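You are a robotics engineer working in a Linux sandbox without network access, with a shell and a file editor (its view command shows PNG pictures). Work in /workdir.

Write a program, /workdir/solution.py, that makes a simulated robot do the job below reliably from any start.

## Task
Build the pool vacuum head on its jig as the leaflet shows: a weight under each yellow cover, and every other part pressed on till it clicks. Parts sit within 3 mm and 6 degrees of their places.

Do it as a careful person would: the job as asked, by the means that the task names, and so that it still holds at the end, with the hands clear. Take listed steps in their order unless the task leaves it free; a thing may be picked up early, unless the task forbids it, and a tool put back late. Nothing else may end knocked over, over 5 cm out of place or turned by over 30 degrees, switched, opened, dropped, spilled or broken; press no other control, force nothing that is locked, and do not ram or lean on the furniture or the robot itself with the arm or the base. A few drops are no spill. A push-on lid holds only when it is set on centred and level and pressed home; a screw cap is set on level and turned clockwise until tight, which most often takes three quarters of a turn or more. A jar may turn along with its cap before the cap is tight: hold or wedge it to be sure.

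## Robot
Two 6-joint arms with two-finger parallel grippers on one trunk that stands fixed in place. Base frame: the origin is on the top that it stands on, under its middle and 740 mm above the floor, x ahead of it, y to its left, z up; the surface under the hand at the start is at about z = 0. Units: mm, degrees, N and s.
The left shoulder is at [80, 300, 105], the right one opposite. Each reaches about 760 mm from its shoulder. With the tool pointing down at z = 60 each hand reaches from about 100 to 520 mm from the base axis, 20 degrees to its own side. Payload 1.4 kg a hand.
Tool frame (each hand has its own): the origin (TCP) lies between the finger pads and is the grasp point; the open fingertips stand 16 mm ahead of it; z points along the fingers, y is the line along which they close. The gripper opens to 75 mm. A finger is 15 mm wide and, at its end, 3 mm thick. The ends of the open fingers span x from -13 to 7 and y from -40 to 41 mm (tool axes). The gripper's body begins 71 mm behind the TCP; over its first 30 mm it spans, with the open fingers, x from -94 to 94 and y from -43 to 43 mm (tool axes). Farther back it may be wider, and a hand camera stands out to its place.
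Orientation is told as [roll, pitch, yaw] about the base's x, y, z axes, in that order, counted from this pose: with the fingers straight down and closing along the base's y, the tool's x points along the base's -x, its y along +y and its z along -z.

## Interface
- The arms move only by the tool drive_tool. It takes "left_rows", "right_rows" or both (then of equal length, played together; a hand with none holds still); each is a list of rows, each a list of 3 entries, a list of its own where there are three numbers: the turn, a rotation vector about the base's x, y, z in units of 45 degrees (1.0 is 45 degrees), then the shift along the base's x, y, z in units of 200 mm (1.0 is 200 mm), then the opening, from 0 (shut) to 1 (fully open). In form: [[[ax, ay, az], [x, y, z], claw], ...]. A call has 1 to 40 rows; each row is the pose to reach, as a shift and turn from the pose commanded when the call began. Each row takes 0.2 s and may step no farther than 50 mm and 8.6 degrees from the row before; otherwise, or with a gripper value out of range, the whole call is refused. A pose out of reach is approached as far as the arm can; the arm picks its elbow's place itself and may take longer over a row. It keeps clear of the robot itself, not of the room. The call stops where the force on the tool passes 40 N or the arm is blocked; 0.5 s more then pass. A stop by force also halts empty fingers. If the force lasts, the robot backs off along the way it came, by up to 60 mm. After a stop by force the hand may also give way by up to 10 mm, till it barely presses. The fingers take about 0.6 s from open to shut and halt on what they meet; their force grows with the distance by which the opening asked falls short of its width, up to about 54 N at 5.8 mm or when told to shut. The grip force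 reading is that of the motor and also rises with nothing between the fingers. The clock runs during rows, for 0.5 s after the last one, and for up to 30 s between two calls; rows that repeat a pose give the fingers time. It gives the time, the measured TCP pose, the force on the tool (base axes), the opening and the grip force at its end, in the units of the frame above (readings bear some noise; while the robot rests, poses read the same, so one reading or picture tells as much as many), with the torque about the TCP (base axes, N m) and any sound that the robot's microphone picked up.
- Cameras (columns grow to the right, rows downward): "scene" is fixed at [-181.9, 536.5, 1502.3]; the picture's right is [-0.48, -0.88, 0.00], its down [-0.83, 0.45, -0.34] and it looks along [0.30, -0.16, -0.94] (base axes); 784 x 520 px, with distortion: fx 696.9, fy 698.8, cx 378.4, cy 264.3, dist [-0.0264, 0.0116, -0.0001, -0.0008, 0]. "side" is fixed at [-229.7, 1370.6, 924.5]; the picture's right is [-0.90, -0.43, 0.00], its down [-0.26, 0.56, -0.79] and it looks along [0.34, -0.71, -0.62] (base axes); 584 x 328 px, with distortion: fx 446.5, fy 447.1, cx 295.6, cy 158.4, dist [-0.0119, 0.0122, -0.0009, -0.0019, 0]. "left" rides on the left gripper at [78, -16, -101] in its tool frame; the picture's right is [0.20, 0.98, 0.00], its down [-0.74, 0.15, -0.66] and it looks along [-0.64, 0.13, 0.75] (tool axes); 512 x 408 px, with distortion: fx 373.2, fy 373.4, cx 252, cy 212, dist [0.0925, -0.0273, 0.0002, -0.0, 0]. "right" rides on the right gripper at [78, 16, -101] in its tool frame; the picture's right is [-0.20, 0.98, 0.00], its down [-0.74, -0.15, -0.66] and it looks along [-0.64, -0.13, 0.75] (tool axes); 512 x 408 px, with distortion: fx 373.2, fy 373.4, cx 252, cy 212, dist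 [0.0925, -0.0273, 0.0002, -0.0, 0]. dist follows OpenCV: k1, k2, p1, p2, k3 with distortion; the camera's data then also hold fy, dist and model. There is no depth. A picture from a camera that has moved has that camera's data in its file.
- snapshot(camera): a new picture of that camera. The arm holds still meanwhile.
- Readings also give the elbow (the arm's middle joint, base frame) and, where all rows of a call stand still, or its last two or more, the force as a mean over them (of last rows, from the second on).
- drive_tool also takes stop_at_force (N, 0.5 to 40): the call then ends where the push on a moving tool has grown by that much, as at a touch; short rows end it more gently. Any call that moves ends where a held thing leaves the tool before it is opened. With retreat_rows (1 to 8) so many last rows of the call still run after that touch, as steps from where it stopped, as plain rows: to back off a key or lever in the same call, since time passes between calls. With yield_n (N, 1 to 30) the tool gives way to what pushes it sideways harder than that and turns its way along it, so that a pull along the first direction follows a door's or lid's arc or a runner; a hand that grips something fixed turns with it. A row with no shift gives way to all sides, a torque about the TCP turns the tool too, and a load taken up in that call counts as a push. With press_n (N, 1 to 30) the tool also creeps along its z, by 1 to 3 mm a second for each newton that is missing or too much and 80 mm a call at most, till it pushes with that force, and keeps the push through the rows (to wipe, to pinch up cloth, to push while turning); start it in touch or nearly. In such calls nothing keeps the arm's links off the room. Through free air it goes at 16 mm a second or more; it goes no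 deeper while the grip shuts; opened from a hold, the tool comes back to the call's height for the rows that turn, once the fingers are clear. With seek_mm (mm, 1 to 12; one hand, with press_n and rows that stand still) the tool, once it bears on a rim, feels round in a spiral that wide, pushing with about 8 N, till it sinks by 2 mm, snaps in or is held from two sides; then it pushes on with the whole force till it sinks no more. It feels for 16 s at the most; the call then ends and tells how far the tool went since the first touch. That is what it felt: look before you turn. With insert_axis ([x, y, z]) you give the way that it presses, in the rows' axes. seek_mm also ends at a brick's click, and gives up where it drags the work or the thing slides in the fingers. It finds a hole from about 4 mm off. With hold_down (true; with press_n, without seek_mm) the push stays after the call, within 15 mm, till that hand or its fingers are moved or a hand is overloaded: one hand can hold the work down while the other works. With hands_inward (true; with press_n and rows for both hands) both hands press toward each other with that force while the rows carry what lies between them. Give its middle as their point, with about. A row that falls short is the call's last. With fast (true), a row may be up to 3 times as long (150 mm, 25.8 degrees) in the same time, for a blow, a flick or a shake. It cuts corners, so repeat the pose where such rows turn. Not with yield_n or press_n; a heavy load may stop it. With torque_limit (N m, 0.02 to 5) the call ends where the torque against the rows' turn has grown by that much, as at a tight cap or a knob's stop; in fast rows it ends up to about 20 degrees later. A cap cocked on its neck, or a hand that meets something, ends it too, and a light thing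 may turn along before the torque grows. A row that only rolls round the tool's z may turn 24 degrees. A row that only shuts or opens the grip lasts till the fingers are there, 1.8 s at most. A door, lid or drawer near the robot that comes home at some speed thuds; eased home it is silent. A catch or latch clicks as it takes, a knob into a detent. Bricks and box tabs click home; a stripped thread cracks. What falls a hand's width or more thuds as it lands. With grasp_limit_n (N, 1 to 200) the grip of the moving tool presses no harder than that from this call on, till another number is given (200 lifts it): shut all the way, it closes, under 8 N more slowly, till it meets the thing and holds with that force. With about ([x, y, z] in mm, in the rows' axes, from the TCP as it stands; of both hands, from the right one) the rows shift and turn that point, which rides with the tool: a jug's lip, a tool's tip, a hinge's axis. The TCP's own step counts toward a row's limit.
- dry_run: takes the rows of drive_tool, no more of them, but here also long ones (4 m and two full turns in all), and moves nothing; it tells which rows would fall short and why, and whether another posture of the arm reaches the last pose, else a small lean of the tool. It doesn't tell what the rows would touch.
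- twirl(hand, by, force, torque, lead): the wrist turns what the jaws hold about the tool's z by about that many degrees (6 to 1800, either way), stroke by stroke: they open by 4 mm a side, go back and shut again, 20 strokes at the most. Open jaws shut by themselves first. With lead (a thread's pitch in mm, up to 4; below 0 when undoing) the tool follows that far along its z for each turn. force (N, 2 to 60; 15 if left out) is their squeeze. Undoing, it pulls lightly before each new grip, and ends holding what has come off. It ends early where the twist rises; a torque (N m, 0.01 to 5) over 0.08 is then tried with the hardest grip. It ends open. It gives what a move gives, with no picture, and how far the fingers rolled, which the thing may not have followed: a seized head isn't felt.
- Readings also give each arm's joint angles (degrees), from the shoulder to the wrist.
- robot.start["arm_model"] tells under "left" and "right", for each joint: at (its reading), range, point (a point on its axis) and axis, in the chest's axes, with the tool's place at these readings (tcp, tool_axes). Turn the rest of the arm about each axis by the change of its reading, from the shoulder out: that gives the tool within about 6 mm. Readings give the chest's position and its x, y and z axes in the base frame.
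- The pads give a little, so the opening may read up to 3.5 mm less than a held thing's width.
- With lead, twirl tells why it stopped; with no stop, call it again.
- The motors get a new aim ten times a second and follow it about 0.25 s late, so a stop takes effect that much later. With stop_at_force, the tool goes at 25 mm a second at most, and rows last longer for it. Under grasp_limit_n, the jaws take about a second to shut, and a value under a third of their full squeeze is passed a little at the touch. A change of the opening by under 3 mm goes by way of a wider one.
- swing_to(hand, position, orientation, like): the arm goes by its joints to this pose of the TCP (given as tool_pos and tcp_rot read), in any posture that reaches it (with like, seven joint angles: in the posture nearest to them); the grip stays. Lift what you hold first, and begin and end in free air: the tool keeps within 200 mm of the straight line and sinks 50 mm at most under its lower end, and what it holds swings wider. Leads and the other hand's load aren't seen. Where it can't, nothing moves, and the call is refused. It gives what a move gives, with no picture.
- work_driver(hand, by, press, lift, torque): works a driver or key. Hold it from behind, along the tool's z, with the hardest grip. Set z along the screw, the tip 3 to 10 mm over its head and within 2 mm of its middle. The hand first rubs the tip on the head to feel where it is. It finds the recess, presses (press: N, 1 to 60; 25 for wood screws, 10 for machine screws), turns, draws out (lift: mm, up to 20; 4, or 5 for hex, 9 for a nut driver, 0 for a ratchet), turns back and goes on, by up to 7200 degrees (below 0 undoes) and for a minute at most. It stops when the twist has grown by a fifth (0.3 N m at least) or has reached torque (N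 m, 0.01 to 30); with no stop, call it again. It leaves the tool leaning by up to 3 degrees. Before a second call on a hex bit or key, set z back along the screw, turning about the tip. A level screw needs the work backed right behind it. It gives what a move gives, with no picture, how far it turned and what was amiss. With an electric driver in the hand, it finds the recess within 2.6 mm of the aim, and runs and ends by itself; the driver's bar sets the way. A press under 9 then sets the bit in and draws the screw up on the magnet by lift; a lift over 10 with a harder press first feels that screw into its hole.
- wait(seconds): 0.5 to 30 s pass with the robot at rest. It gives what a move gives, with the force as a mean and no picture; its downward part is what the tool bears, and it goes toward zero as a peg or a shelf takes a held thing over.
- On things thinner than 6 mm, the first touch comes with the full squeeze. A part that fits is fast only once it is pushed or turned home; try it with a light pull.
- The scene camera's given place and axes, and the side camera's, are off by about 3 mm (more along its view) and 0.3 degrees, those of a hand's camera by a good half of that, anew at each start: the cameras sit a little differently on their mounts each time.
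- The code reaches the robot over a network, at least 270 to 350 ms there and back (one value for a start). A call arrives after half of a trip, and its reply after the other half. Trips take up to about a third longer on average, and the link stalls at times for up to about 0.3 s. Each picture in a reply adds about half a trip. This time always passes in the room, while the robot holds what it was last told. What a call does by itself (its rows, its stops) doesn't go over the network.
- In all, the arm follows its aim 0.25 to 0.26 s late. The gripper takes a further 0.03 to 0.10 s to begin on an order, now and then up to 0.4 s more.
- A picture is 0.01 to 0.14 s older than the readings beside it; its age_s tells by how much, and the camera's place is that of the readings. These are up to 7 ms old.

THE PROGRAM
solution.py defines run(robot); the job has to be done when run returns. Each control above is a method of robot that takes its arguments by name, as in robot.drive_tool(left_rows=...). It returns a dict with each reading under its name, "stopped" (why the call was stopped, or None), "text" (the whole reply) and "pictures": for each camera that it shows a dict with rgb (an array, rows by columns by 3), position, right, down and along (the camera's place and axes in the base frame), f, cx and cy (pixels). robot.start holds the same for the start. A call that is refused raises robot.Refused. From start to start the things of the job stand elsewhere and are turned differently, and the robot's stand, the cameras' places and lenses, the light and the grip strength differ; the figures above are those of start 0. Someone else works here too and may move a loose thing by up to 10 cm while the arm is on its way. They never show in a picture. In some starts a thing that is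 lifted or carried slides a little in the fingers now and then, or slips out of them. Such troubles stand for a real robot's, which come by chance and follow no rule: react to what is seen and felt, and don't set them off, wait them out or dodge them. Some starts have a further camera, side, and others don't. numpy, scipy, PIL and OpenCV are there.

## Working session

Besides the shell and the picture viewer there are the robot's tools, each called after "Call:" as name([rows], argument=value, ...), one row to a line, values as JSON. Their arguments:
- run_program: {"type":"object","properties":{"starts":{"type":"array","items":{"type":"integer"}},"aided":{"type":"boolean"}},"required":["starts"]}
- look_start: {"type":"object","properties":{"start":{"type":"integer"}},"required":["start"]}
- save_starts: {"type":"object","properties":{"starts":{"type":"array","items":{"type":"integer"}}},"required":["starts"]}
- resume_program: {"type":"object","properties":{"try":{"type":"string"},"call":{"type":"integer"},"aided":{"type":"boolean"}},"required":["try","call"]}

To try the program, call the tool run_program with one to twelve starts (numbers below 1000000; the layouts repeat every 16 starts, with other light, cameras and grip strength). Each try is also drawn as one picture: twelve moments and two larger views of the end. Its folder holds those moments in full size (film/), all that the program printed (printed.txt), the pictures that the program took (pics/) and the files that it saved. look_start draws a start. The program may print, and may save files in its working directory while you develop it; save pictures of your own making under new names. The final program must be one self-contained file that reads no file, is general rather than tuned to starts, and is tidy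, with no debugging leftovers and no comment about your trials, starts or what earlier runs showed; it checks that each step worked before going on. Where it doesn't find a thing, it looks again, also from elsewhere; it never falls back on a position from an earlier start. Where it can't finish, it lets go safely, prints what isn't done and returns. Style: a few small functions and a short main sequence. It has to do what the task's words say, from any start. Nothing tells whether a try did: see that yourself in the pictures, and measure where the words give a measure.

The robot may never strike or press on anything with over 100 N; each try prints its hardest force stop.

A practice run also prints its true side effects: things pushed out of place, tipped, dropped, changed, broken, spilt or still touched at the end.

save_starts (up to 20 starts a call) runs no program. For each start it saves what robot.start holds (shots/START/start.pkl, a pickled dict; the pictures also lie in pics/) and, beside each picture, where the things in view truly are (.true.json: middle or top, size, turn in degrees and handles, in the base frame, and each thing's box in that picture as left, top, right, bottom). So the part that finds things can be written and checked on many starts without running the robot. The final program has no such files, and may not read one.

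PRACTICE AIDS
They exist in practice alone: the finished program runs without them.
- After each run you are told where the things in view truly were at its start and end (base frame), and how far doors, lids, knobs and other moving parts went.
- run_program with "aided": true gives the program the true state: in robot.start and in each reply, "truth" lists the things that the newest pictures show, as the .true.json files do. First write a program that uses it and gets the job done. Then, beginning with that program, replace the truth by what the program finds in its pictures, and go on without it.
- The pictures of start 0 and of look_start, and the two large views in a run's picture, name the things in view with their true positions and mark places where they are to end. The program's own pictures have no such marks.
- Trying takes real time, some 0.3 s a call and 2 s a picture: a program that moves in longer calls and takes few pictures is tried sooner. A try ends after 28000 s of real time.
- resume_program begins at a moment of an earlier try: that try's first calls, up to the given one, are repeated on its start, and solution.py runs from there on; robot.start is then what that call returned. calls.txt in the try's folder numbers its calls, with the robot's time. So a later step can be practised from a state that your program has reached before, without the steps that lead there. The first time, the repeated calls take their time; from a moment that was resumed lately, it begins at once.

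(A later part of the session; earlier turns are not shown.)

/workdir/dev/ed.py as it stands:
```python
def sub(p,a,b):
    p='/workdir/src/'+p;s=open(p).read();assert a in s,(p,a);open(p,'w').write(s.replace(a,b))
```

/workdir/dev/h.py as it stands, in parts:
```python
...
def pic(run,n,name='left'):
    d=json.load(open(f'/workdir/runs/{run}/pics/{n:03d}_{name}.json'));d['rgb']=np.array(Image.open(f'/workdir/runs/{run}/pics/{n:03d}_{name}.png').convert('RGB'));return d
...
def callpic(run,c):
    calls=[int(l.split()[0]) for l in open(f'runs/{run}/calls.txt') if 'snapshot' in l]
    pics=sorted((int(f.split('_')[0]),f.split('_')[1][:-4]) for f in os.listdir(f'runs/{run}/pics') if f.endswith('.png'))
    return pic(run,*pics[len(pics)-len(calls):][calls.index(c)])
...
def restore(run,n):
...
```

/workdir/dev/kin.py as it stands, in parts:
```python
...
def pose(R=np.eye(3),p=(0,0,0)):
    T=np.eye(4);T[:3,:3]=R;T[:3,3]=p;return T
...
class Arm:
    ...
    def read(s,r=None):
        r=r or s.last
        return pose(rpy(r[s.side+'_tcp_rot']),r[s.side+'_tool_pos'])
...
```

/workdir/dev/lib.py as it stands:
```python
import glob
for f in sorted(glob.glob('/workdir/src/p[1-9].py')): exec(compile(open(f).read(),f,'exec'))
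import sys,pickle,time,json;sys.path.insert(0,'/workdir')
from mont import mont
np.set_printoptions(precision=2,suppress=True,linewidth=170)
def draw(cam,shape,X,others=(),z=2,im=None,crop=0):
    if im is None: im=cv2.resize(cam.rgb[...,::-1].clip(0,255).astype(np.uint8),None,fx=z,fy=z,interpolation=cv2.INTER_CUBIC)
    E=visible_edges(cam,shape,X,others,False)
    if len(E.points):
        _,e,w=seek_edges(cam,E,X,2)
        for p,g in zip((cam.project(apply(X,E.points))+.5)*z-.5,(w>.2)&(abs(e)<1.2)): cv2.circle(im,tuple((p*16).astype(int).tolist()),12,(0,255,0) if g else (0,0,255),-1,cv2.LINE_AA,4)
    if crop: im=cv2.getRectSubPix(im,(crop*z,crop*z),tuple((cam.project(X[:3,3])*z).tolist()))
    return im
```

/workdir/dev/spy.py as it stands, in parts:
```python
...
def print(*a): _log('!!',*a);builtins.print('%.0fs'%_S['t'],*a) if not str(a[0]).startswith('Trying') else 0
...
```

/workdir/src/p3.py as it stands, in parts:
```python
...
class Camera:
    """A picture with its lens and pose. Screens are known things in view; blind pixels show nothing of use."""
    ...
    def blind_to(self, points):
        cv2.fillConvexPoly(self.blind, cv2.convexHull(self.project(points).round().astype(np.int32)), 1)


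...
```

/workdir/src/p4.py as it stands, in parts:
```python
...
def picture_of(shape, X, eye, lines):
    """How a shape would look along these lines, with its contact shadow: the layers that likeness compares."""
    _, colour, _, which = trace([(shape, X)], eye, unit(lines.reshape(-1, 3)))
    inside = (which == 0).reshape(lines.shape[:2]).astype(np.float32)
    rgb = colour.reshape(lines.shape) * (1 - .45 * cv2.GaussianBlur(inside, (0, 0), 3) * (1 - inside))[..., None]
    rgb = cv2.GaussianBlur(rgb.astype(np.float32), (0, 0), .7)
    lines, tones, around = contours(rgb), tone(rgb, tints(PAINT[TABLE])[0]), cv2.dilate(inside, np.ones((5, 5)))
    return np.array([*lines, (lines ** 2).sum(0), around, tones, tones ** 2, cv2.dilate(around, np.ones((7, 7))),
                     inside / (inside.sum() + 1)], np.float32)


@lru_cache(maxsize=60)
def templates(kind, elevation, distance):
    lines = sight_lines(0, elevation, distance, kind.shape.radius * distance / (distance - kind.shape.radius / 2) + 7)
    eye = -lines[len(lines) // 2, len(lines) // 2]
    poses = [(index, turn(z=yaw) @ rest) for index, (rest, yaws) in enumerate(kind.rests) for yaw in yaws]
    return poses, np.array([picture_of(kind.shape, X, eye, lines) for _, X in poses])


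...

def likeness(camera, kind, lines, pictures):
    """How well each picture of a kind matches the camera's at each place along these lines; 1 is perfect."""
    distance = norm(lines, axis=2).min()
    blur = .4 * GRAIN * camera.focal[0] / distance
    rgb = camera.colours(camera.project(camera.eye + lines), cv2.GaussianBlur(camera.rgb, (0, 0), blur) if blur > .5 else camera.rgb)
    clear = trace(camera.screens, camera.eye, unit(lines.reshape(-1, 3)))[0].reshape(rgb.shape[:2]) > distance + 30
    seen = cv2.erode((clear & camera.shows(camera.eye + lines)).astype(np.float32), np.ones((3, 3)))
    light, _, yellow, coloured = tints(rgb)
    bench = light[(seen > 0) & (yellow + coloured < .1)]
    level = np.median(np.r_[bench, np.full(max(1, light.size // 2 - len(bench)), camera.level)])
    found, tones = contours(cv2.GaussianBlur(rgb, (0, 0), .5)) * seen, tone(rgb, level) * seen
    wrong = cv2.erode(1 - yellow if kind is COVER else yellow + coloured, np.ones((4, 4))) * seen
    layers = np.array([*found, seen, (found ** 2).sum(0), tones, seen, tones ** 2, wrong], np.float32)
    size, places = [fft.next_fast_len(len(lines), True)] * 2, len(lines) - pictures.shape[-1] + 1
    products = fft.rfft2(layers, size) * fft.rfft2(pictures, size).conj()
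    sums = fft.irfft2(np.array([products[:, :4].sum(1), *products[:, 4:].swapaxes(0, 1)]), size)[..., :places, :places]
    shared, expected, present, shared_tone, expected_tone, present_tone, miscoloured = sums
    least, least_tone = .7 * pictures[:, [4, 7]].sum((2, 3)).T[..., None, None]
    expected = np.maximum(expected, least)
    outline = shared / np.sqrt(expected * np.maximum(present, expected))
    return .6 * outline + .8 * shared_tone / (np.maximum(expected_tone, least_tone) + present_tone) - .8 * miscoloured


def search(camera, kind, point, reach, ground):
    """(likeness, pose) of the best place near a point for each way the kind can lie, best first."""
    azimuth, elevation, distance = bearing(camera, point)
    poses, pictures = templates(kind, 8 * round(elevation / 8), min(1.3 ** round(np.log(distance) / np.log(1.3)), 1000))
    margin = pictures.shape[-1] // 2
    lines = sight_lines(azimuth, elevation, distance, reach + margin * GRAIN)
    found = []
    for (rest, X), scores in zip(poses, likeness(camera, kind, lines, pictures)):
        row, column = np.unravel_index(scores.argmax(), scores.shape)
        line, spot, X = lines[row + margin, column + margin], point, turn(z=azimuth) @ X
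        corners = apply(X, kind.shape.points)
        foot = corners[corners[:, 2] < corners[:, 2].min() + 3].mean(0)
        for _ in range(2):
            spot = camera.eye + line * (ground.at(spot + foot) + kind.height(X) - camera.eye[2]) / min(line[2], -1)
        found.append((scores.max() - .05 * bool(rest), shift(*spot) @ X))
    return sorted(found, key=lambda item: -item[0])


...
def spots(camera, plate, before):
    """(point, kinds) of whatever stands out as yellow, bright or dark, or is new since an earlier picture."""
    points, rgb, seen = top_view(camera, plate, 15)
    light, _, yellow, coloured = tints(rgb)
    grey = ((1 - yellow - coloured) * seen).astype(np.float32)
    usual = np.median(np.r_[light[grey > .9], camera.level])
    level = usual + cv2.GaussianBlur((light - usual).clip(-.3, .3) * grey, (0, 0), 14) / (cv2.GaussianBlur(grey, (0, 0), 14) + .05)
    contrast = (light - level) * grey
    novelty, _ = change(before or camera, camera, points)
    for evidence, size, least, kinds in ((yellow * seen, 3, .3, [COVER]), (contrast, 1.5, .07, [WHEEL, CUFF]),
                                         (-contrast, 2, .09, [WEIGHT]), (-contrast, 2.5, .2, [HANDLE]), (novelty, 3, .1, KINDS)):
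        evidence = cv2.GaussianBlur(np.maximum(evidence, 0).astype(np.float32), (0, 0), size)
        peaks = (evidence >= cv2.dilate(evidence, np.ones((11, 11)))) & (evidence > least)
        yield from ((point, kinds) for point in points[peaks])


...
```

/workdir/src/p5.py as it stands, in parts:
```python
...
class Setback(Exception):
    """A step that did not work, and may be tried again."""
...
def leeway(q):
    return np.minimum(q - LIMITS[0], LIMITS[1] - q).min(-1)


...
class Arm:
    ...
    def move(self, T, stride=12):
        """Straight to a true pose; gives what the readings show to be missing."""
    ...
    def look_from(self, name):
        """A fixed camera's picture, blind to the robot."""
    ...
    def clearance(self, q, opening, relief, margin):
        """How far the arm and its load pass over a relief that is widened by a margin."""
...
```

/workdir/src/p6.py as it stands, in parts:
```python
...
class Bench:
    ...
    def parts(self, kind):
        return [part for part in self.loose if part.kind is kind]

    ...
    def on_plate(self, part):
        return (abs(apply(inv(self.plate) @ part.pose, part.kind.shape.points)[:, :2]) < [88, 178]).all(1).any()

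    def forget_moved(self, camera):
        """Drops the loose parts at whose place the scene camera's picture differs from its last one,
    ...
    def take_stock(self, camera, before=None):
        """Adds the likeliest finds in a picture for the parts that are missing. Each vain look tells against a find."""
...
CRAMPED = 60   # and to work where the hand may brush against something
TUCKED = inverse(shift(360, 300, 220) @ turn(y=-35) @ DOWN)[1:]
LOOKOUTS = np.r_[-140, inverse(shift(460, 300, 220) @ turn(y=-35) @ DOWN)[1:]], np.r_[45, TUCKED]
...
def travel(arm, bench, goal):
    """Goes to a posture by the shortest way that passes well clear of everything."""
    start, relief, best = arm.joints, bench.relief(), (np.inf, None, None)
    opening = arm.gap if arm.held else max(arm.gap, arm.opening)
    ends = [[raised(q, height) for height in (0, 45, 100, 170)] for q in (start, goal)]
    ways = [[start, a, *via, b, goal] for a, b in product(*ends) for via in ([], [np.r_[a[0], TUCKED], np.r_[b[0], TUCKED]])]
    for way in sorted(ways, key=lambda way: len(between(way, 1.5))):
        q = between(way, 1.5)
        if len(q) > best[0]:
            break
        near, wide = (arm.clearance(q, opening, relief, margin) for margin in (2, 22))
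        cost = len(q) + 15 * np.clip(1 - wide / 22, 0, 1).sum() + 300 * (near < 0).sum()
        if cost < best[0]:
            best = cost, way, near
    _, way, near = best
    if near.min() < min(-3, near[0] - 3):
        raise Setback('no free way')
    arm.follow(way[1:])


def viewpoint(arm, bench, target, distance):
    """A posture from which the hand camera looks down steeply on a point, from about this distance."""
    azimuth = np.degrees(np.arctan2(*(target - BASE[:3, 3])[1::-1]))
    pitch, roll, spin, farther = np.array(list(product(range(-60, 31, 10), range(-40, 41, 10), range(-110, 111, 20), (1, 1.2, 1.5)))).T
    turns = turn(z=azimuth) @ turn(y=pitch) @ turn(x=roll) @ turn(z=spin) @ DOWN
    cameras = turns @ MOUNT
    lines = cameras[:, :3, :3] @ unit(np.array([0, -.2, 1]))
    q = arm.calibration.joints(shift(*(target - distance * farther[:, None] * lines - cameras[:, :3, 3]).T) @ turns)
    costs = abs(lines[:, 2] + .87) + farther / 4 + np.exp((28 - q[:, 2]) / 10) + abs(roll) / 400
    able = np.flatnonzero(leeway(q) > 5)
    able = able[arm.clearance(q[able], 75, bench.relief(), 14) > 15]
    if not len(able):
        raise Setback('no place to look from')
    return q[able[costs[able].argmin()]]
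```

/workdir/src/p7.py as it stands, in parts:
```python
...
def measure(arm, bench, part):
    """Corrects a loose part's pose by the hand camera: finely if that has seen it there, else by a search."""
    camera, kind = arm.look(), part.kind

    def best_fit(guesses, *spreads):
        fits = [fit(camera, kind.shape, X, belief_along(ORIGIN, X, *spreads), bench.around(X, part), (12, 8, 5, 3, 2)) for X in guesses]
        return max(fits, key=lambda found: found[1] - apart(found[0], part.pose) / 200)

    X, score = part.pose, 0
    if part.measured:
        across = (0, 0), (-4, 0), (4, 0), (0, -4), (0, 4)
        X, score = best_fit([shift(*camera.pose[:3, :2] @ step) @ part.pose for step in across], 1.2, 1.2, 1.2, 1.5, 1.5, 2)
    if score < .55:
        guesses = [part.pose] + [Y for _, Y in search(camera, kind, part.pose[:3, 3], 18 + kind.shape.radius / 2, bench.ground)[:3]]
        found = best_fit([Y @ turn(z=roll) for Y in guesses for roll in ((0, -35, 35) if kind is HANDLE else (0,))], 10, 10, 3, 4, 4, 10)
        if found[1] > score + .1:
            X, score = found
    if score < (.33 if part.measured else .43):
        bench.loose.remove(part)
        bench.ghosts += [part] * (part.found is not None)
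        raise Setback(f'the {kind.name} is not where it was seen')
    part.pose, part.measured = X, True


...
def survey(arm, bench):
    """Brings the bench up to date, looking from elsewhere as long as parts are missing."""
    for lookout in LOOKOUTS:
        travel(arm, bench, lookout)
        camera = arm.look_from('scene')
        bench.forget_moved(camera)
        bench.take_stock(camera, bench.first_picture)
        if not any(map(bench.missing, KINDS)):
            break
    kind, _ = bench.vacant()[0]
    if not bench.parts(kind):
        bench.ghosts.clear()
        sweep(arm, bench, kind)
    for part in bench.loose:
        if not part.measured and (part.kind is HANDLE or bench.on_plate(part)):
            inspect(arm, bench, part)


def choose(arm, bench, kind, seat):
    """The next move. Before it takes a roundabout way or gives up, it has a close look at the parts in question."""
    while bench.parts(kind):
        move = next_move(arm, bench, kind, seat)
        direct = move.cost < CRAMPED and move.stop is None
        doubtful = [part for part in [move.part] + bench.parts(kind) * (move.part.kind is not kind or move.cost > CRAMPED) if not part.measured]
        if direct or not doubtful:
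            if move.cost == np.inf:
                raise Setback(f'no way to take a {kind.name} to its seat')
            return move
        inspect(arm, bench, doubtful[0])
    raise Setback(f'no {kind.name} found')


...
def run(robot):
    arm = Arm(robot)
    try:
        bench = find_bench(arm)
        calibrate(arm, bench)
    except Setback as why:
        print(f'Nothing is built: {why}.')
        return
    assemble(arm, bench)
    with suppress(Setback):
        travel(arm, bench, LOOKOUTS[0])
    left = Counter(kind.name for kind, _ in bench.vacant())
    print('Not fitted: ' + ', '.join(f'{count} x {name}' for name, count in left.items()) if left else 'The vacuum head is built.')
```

```bash
cd /workdir; cat dev/ed.py; python - <<'E'
exec(open('/workdir/dev/ed.py').read())
sub('p7.py','''        direct = move.cost < CRAMPED and move.stop is None
        doubtful = [part for part in [move.part] + bench.parts(kind) * (move.part.kind is not kind or move.cost > CRAMPED) if not part.measured]
        if direct or not doubtful:
''','''        hindered = move.cost > CRAMPED or (move.part.kind is not kind and not bench.on_plate(move.part))
        doubtful = [part for part in [move.part, *(bench.parts(kind) if hindered else [])] if not part.measured]
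        if not doubtful or (move.stop is None and not hindered):
''')
sub('p7.py','''    if score < (.33 if part.measured else .43):''','''    if score < min(kind.least, .33 if part.measured else .43):''')
sub('p7.py','''    for lookout in LOOKOUTS:
        travel(arm, bench, lookout)
        camera = arm.look_from('scene')
        bench.forget_moved(camera)
        bench.take_stock(camera, bench.first_picture)
        if not any(map(bench.missing, KINDS)):
            break
''','''    travel(arm, bench, LOOKOUTS[0])
    camera = arm.look_from('scene')
    bench.forget_moved(camera)
    bench.take_stock(camera, bench.first_picture)
    if any(map(bench.missing, KINDS)):
        travel(arm, bench, LOOKOUTS[1])
        bench.take_stock(arm.look_from('scene'))
''')
sub('p6.py','''    ways = [[start, a, *via, b, goal] for a, b in product(*ends) for via in ([], [np.r_[a[0], TUCKED], np.r_[b[0], TUCKED]])]
''','''    ways = [[start, a, b, goal] for a, b in product(*ends)]
    ways += [[start, a, np.r_[a[0], bent], np.r_[b[0], bent], b, goal] for a, b in product(*ends) for bent in (a[1:], b[1:], TUCKED)]
''')
sub('p6.py','''+ abs(roll) / 400
    able = np.flatnonzero(leeway(q) > 5)
    able = able[arm.clearance(q[able], 75, bench.relief(), 14) > 15]
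    if not len(able):
        raise Setback('no place to look from')
''','''+ abs(roll) / 400 + abs(spin) / 2000
    able, relief = np.flatnonzero(leeway(q) > 5), bench.relief()
    able = able[arm.clearance(q[able], 75, relief, 14) > 15]
    if not len(able):
        raise Setback('no place to look from')
    costs[able] += .3 * (arm.clearance(q[able], 75, relief, 50) < 0)
''')
E
python - <<'E'
import os;os.chdir('/workdir')
exec(open('dev/h.py').read())
a,b=restore('017_start42',30)
for p in b.loose:
    t=time.time();g=viewpoint(a,b,p.pose[:3,3],150+1.7*p.kind.shape.radius);print(p.kind.name,p.pose[:3,3].round(),g.round(),round(time.time()-t,2))
t=time.time();travel(a,b,np.array([67,14,99,54,91,-107.]));print(time.time()-t)
import resource;print(resource.getrusage(0).ru_maxrss/1e3)
E
```

```text
def sub(p,a,b):
    p='/workdir/src/'+p;s=open(p).read();assert a in s,(p,a);open(p,'w').write(s.replace(a,b))
cover [390. -24.   9.] [44. 30. 72. 64. 90. 87.] 0.23
weight [132. 101.   7.] [ 73.  -7. 120.  64.  90.  10.] 0.25
cover [254.  67.   9.] [ 53.   9. 100.  68.  90.  -9.] 0.29
cover [424. 115.   9.] [ 29.  32.  68.  77.  90. -10.] 0.25
weight [438. 359.   6.] [-18.  16.  97.  56.  79.  38.] 0.23
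cover [563.  28.   9.] [ 30.  15. 101.  20.  91. 109.] 0.21
weight [ 55. 111.   7.] [  96.  -34.  130.   70.   91. -108.] 0.21
weight [249. -53.   7.] [ 64.  34.  69.  74.  90. -10.] 0.25
wheel [521. 576.  19.] [ -30.   19.   97.   31.   91. -111.] 0.24
wheel [529. 679.  19.] [-48.  28.  90.  19.  75. 101.] 0.17
wheel [171. 625.  19.] [-72.  22.  89.  67.  91. -13.] 0.24
wheel [344. 665.  28.] [-58.  30.  75.  62.  90.  82.] 0.2
wheel [125. 741.  19.] [-88.  27.  81.  58.  89.  81.] 0.23
wheel [381. 835.  19.] [-64.  45.  62.  40.  88. 103.] 0.19
hose cuff [425. 450.  34.] [-22.  29.  69.  79.  90. -11.] 0.21
wheel [304. 570.  19.] [-53.  24.  86.  68.  90.  43.] 0.25
handle [356. 511.  39.] [-35.   6.  88.  73.  91.  88.] 0.23
wheel [160. 732.  15.] [-83.  27.  83.  57.  89.  81.] 0.25
follow [ 101.  -20.  130.   67.   90. -103.] [ 101.  -20.  130.   67.   90. -103.] [  67.  -20.  130.   67.   90. -103.] [  67.   14.   99.   54.   91. -107.] [  67.   14.   99.   54.   91. -107.]
0.21228814125061035
153.624
```

```bash
cd /workdir; cat > t37.py <<'E'
exec(open('dev/h.py').read())
import resource
a,b=restore('017_start43',24)
cam=Camera(callpic('017_start43',5)) if 0 else Camera(pic('017_start43',4,'scene'))
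for _, body, _ in ROBOT.solids: cam.blind_to(np.concatenate(body.points + box(8, 8, (0,))[:, None]))
b.loose=[]
for k in range(2):
    b.loose=[];t=time.process_time();b.take_stock(cam,cam);print(time.process_time()-t,resource.getrusage(0).ru_maxrss/1e3,templates.cache_info())
print([(p.kind.name[:3],round(float(p.likeness),3)) for p in b.loose])
E
python t37.py; python - <<'E'
exec(open('/workdir/dev/ed.py').read())
sub('p4.py','''def likeness(camera, kind, lines, pictures):
    """How well each picture of a kind matches the camera's at each place along these lines; 1 is perfect."""
''','''def evidence_of(camera, kind, lines):
    """What the camera shows along these lines, as spectra of the layers that likeness compares."""
''')
sub('p4.py','''    size, places = [fft.next_fast_len(len(lines), True)] * 2, len(lines) - pictures.shape[-1] + 1
    products = fft.rfft2(layers, size) * fft.rfft2(pictures, size).conj()
    sums = fft.irfft2(np.array([products[:, :4].sum(1), *products[:, 4:].swapaxes(0, 1)]), size)[..., :places, :places]
    shared, expected, present, shared_tone, expected_tone, present_tone, miscoloured = sums
    least, least_tone = .7 * pictures[:, [4, 7]].sum((2, 3)).T[..., None, None]
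''','''    return fft.rfft2(layers, [fft.next_fast_len(len(lines), True)] * 2)


def likeness(evidence, picture, places):
    """How well a picture matches the evidence at each place of a square; 1 is perfect."""
    size, picture = [evidence.shape[1]] * 2, picture.astype(np.float32)
    products = evidence * fft.rfft2(picture, size).conj()
    sums = fft.irfft2(np.r_[[products[:4].sum(0)], products[4:]], size)[:, :places, :places]
    shared, expected, present, shared_tone, expected_tone, present_tone, miscoloured = sums
    least, least_tone = .7 * picture[[4, 7]].sum((1, 2))
''')
sub('p4.py','''    found = []
    for (rest, X), scores in zip(poses, likeness(camera, kind, lines, pictures)):
''','''    evidence, found = evidence_of(camera, kind, lines), []
    for (rest, X), picture in zip(poses, pictures):
        scores = likeness(evidence, picture, len(lines) - 2 * margin)
''')
sub('p4.py','''                     inside / (inside.sum() + 1)], np.float32)''','''                     inside / (inside.sum() + 1)], np.float16)''')
sub('p4.py','''maxsize=60''','''maxsize=30''')
sub('p4.py','''    for evidence, size, least, kinds in''','''    for sign, size, least, kinds in''')
sub('p4.py','''        evidence = cv2.GaussianBlur(np.maximum(evidence, 0).astype(np.float32), (0, 0), size)
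        peaks = (evidence >= cv2.dilate(evidence, np.ones((11, 11)))) & (evidence > least)
''','''        sign = cv2.GaussianBlur(np.maximum(sign, 0).astype(np.float32), (0, 0), size)
        peaks = (sign >= cv2.dilate(sign, np.ones((11, 11)))) & (sign > least)
''')
E
python t37.py
```

```text
20.905765521 641.788 CacheInfo(hits=84, misses=18, maxsize=60, currsize=18)
17.415317937 641.788 CacheInfo(hits=186, misses=18, maxsize=60, currsize=18)
[('wei', 0.854), ('wei', 0.844), ('wei', 0.84), ('cov', 0.81), ('cov', 0.802), ('cov', 0.795), ('whe', 0.763), ('cov', 0.752), ('whe', 0.73), ('wei', 0.718), ('whe', 0.717), ('whe', 0.716), ('whe', 0.714), ('whe', 0.708), ('whe', 0.685), ('whe', 0.678), ('hos', 0.566), ('han', 0.525)]
22.986859308 228.948 CacheInfo(hits=84, misses=18, maxsize=30, currsize=18)
12.934683336000003 228.948 CacheInfo(hits=186, misses=18, maxsize=30, currsize=18)
[('wei', 0.854), ('wei', 0.844), ('wei', 0.84), ('cov', 0.81), ('cov', 0.802), ('cov', 0.795), ('whe', 0.763), ('cov', 0.752), ('whe', 0.73), ('wei', 0.718), ('whe', 0.717), ('whe', 0.716), ('whe', 0.714), ('whe', 0.708), ('whe', 0.685), ('whe', 0.678), ('hos', 0.566), ('han', 0.525)]
```

Call:
run_program(starts=[43,42])

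```text
start 43: the program ran to its end; ended at 2468 s after 1274 calls; force stops 2, the hardest at 51 N; side effects: none; picture: runs/018_start43/film.png
truly, at the start (base frame, mm): steel weight middle [198.0, -49.0, 7.0], turned 100.0 degrees; steel weight middle [284.0, -19.0, 7.0], turned 83.0 degrees; steel weight middle [584.0, 44.0, 7.0], turned 105.0 degrees; steel weight middle [117.0, 188.0, 7.0], turned 147.0 degrees; vacuum wheel middle [124.0, 742.0, 18.0], turned 144.0 degrees; vacuum wheel middle [260.0, 841.0, 18.0], turned -130.0 degrees; vacuum wheel middle [185.0, 578.0, 14.0], turned 0.0 degrees; vacuum wheel middle [38.0, 511.0, 18.0], turned -163.0 degrees; vacuum wheel middle [236.0, 693.0, 27.0], turned 42.0 degrees; vacuum wheel middle [348.0, 572.0, 18.0], turned -154.0 degrees; vacuum wheel middle [589.0, 606.0, 18.0], turned 78.0 degrees; vacuum wheel middle [396.0, 785.0, 18.0], turned -88.0 degrees; weight cover middle [431.0, 290.0, 9.0], turned -16.0 degrees; weight cover middle [429.0, 208.0, 9.0], turned -94.0 degrees; weight cover middle [268.0, 91.0, 9.0], turned -70.0 degrees; weight cover middle [411.0, 50.0, 9.0], turned 88.0 degrees
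truly, at the end (base frame, mm): steel weight middle [264.0, 214.0, 32.0], turned 90.0 degrees; steel weight middle [264.0, 276.0, 32.0], turned 89.0 degrees; steel weight middle [264.0, 486.0, 32.0], turned 90.0 degrees; steel weight middle [265.0, 423.0, 32.0], turned -90.0 degrees; vacuum wheel middle [322.0, 300.0, 34.0], turned 90.0 degrees; vacuum wheel middle [206.0, 400.0, 34.0], turned -90.0 degrees; vacuum wheel middle [206.0, 495.0, 34.0], turned 90.0 degrees; vacuum wheel middle [322.0, 205.0, 34.0], turned 90.0 degrees; vacuum wheel middle [322.0, 495.0, 34.0], turned 90.0 degrees; vacuum wheel middle [322.0, 400.0, 34.0], turned 90.0 degrees; vacuum wheel middle [206.0, 300.0, 34.0], turned 90.0 degrees; vacuum wheel middle [206.0, 205.0, 34.0], turned -90.0 degrees; weight cover middle [264.0, 424.0, 34.0], turned 89.0 degrees; weight cover middle [264.0, 486.0, 34.0], turned -91.0 degrees; weight cover middle [264.0, 214.0, 34.0], turned -90.0 degrees; weight cover middle [264.0, 276.0, 34.0], turned 90.0 degrees
2468s The vacuum head is built.

start 42: the program ran to its end; ended at 1547 s after 806 calls; force stops 0; side effects: none; picture: runs/018_start42/film.png
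truly, at the start (base frame, mm): steel weight middle [253.0, -56.0, 7.0], turned 8.0 degrees; steel weight middle [57.0, 112.0, 7.0], turned 43.0 degrees; steel weight middle [439.0, 359.0, 7.0], turned -172.0 degrees; steel weight middle [134.0, 101.0, 7.0], turned -139.0 degrees; vacuum wheel middle [524.0, 578.0, 18.0], turned 153.0 degrees; vacuum wheel middle [305.0, 571.0, 18.0], turned -169.0 degrees; vacuum wheel middle [179.0, 721.0, 14.0], turned 129.0 degrees; vacuum wheel middle [530.0, 681.0, 18.0], turned -167.0 degrees; vacuum wheel middle [172.0, 625.0, 18.0], turned 113.0 degrees; vacuum wheel middle [124.0, 742.0, 18.0], turned -105.0 degrees; vacuum wheel middle [346.0, 665.0, 27.0], turned 119.0 degrees; vacuum wheel middle [381.0, 837.0, 18.0], turned 163.0 degrees; weight cover middle [427.0, 115.0, 9.0], turned -135.0 degrees; weight cover middle [258.0, 65.0, 9.0], turned -179.0 degrees; weight cover middle [568.0, 27.0, 9.0], turned -40.0 degrees; weight cover middle [395.0, -26.0, 9.0], turned 15.0 degrees
truly, at the end (base frame, mm): steel weight middle [265.0, 425.0, 32.0], turned 90.0 degrees; steel weight middle [265.0, 277.0, 32.0], turned 90.0 degrees; steel weight middle [265.0, 487.0, 32.0], turned 90.0 degrees; steel weight middle [265.0, 215.0, 32.0], turned -90.0 degrees; vacuum wheel middle [207.0, 400.0, 34.0], turned 90.0 degrees; vacuum wheel middle [323.0, 301.0, 34.0], turned 91.0 degrees; vacuum wheel middle [207.0, 300.0, 34.0], turned 90.0 degrees; vacuum wheel middle [207.0, 495.0, 34.0], turned 90.0 degrees; vacuum wheel middle [323.0, 206.0, 34.0], turned 90.0 degrees; vacuum wheel middle [323.0, 496.0, 34.0], turned 90.0 degrees; vacuum wheel middle [323.0, 401.0, 34.0], turned 90.0 degrees; vacuum wheel middle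 [207.0, 205.0, 34.0], turned 91.0 degrees; weight cover middle [265.0, 276.0, 34.0], turned -90.0 degrees; weight cover middle [265.0, 214.0, 34.0], turned -90.0 degrees; weight cover middle [265.0, 486.0, 34.0], turned 90.0 degrees; weight cover middle [265.0, 424.0, 34.0], turned 90.0 degrees
1547s The vacuum head is built.
```

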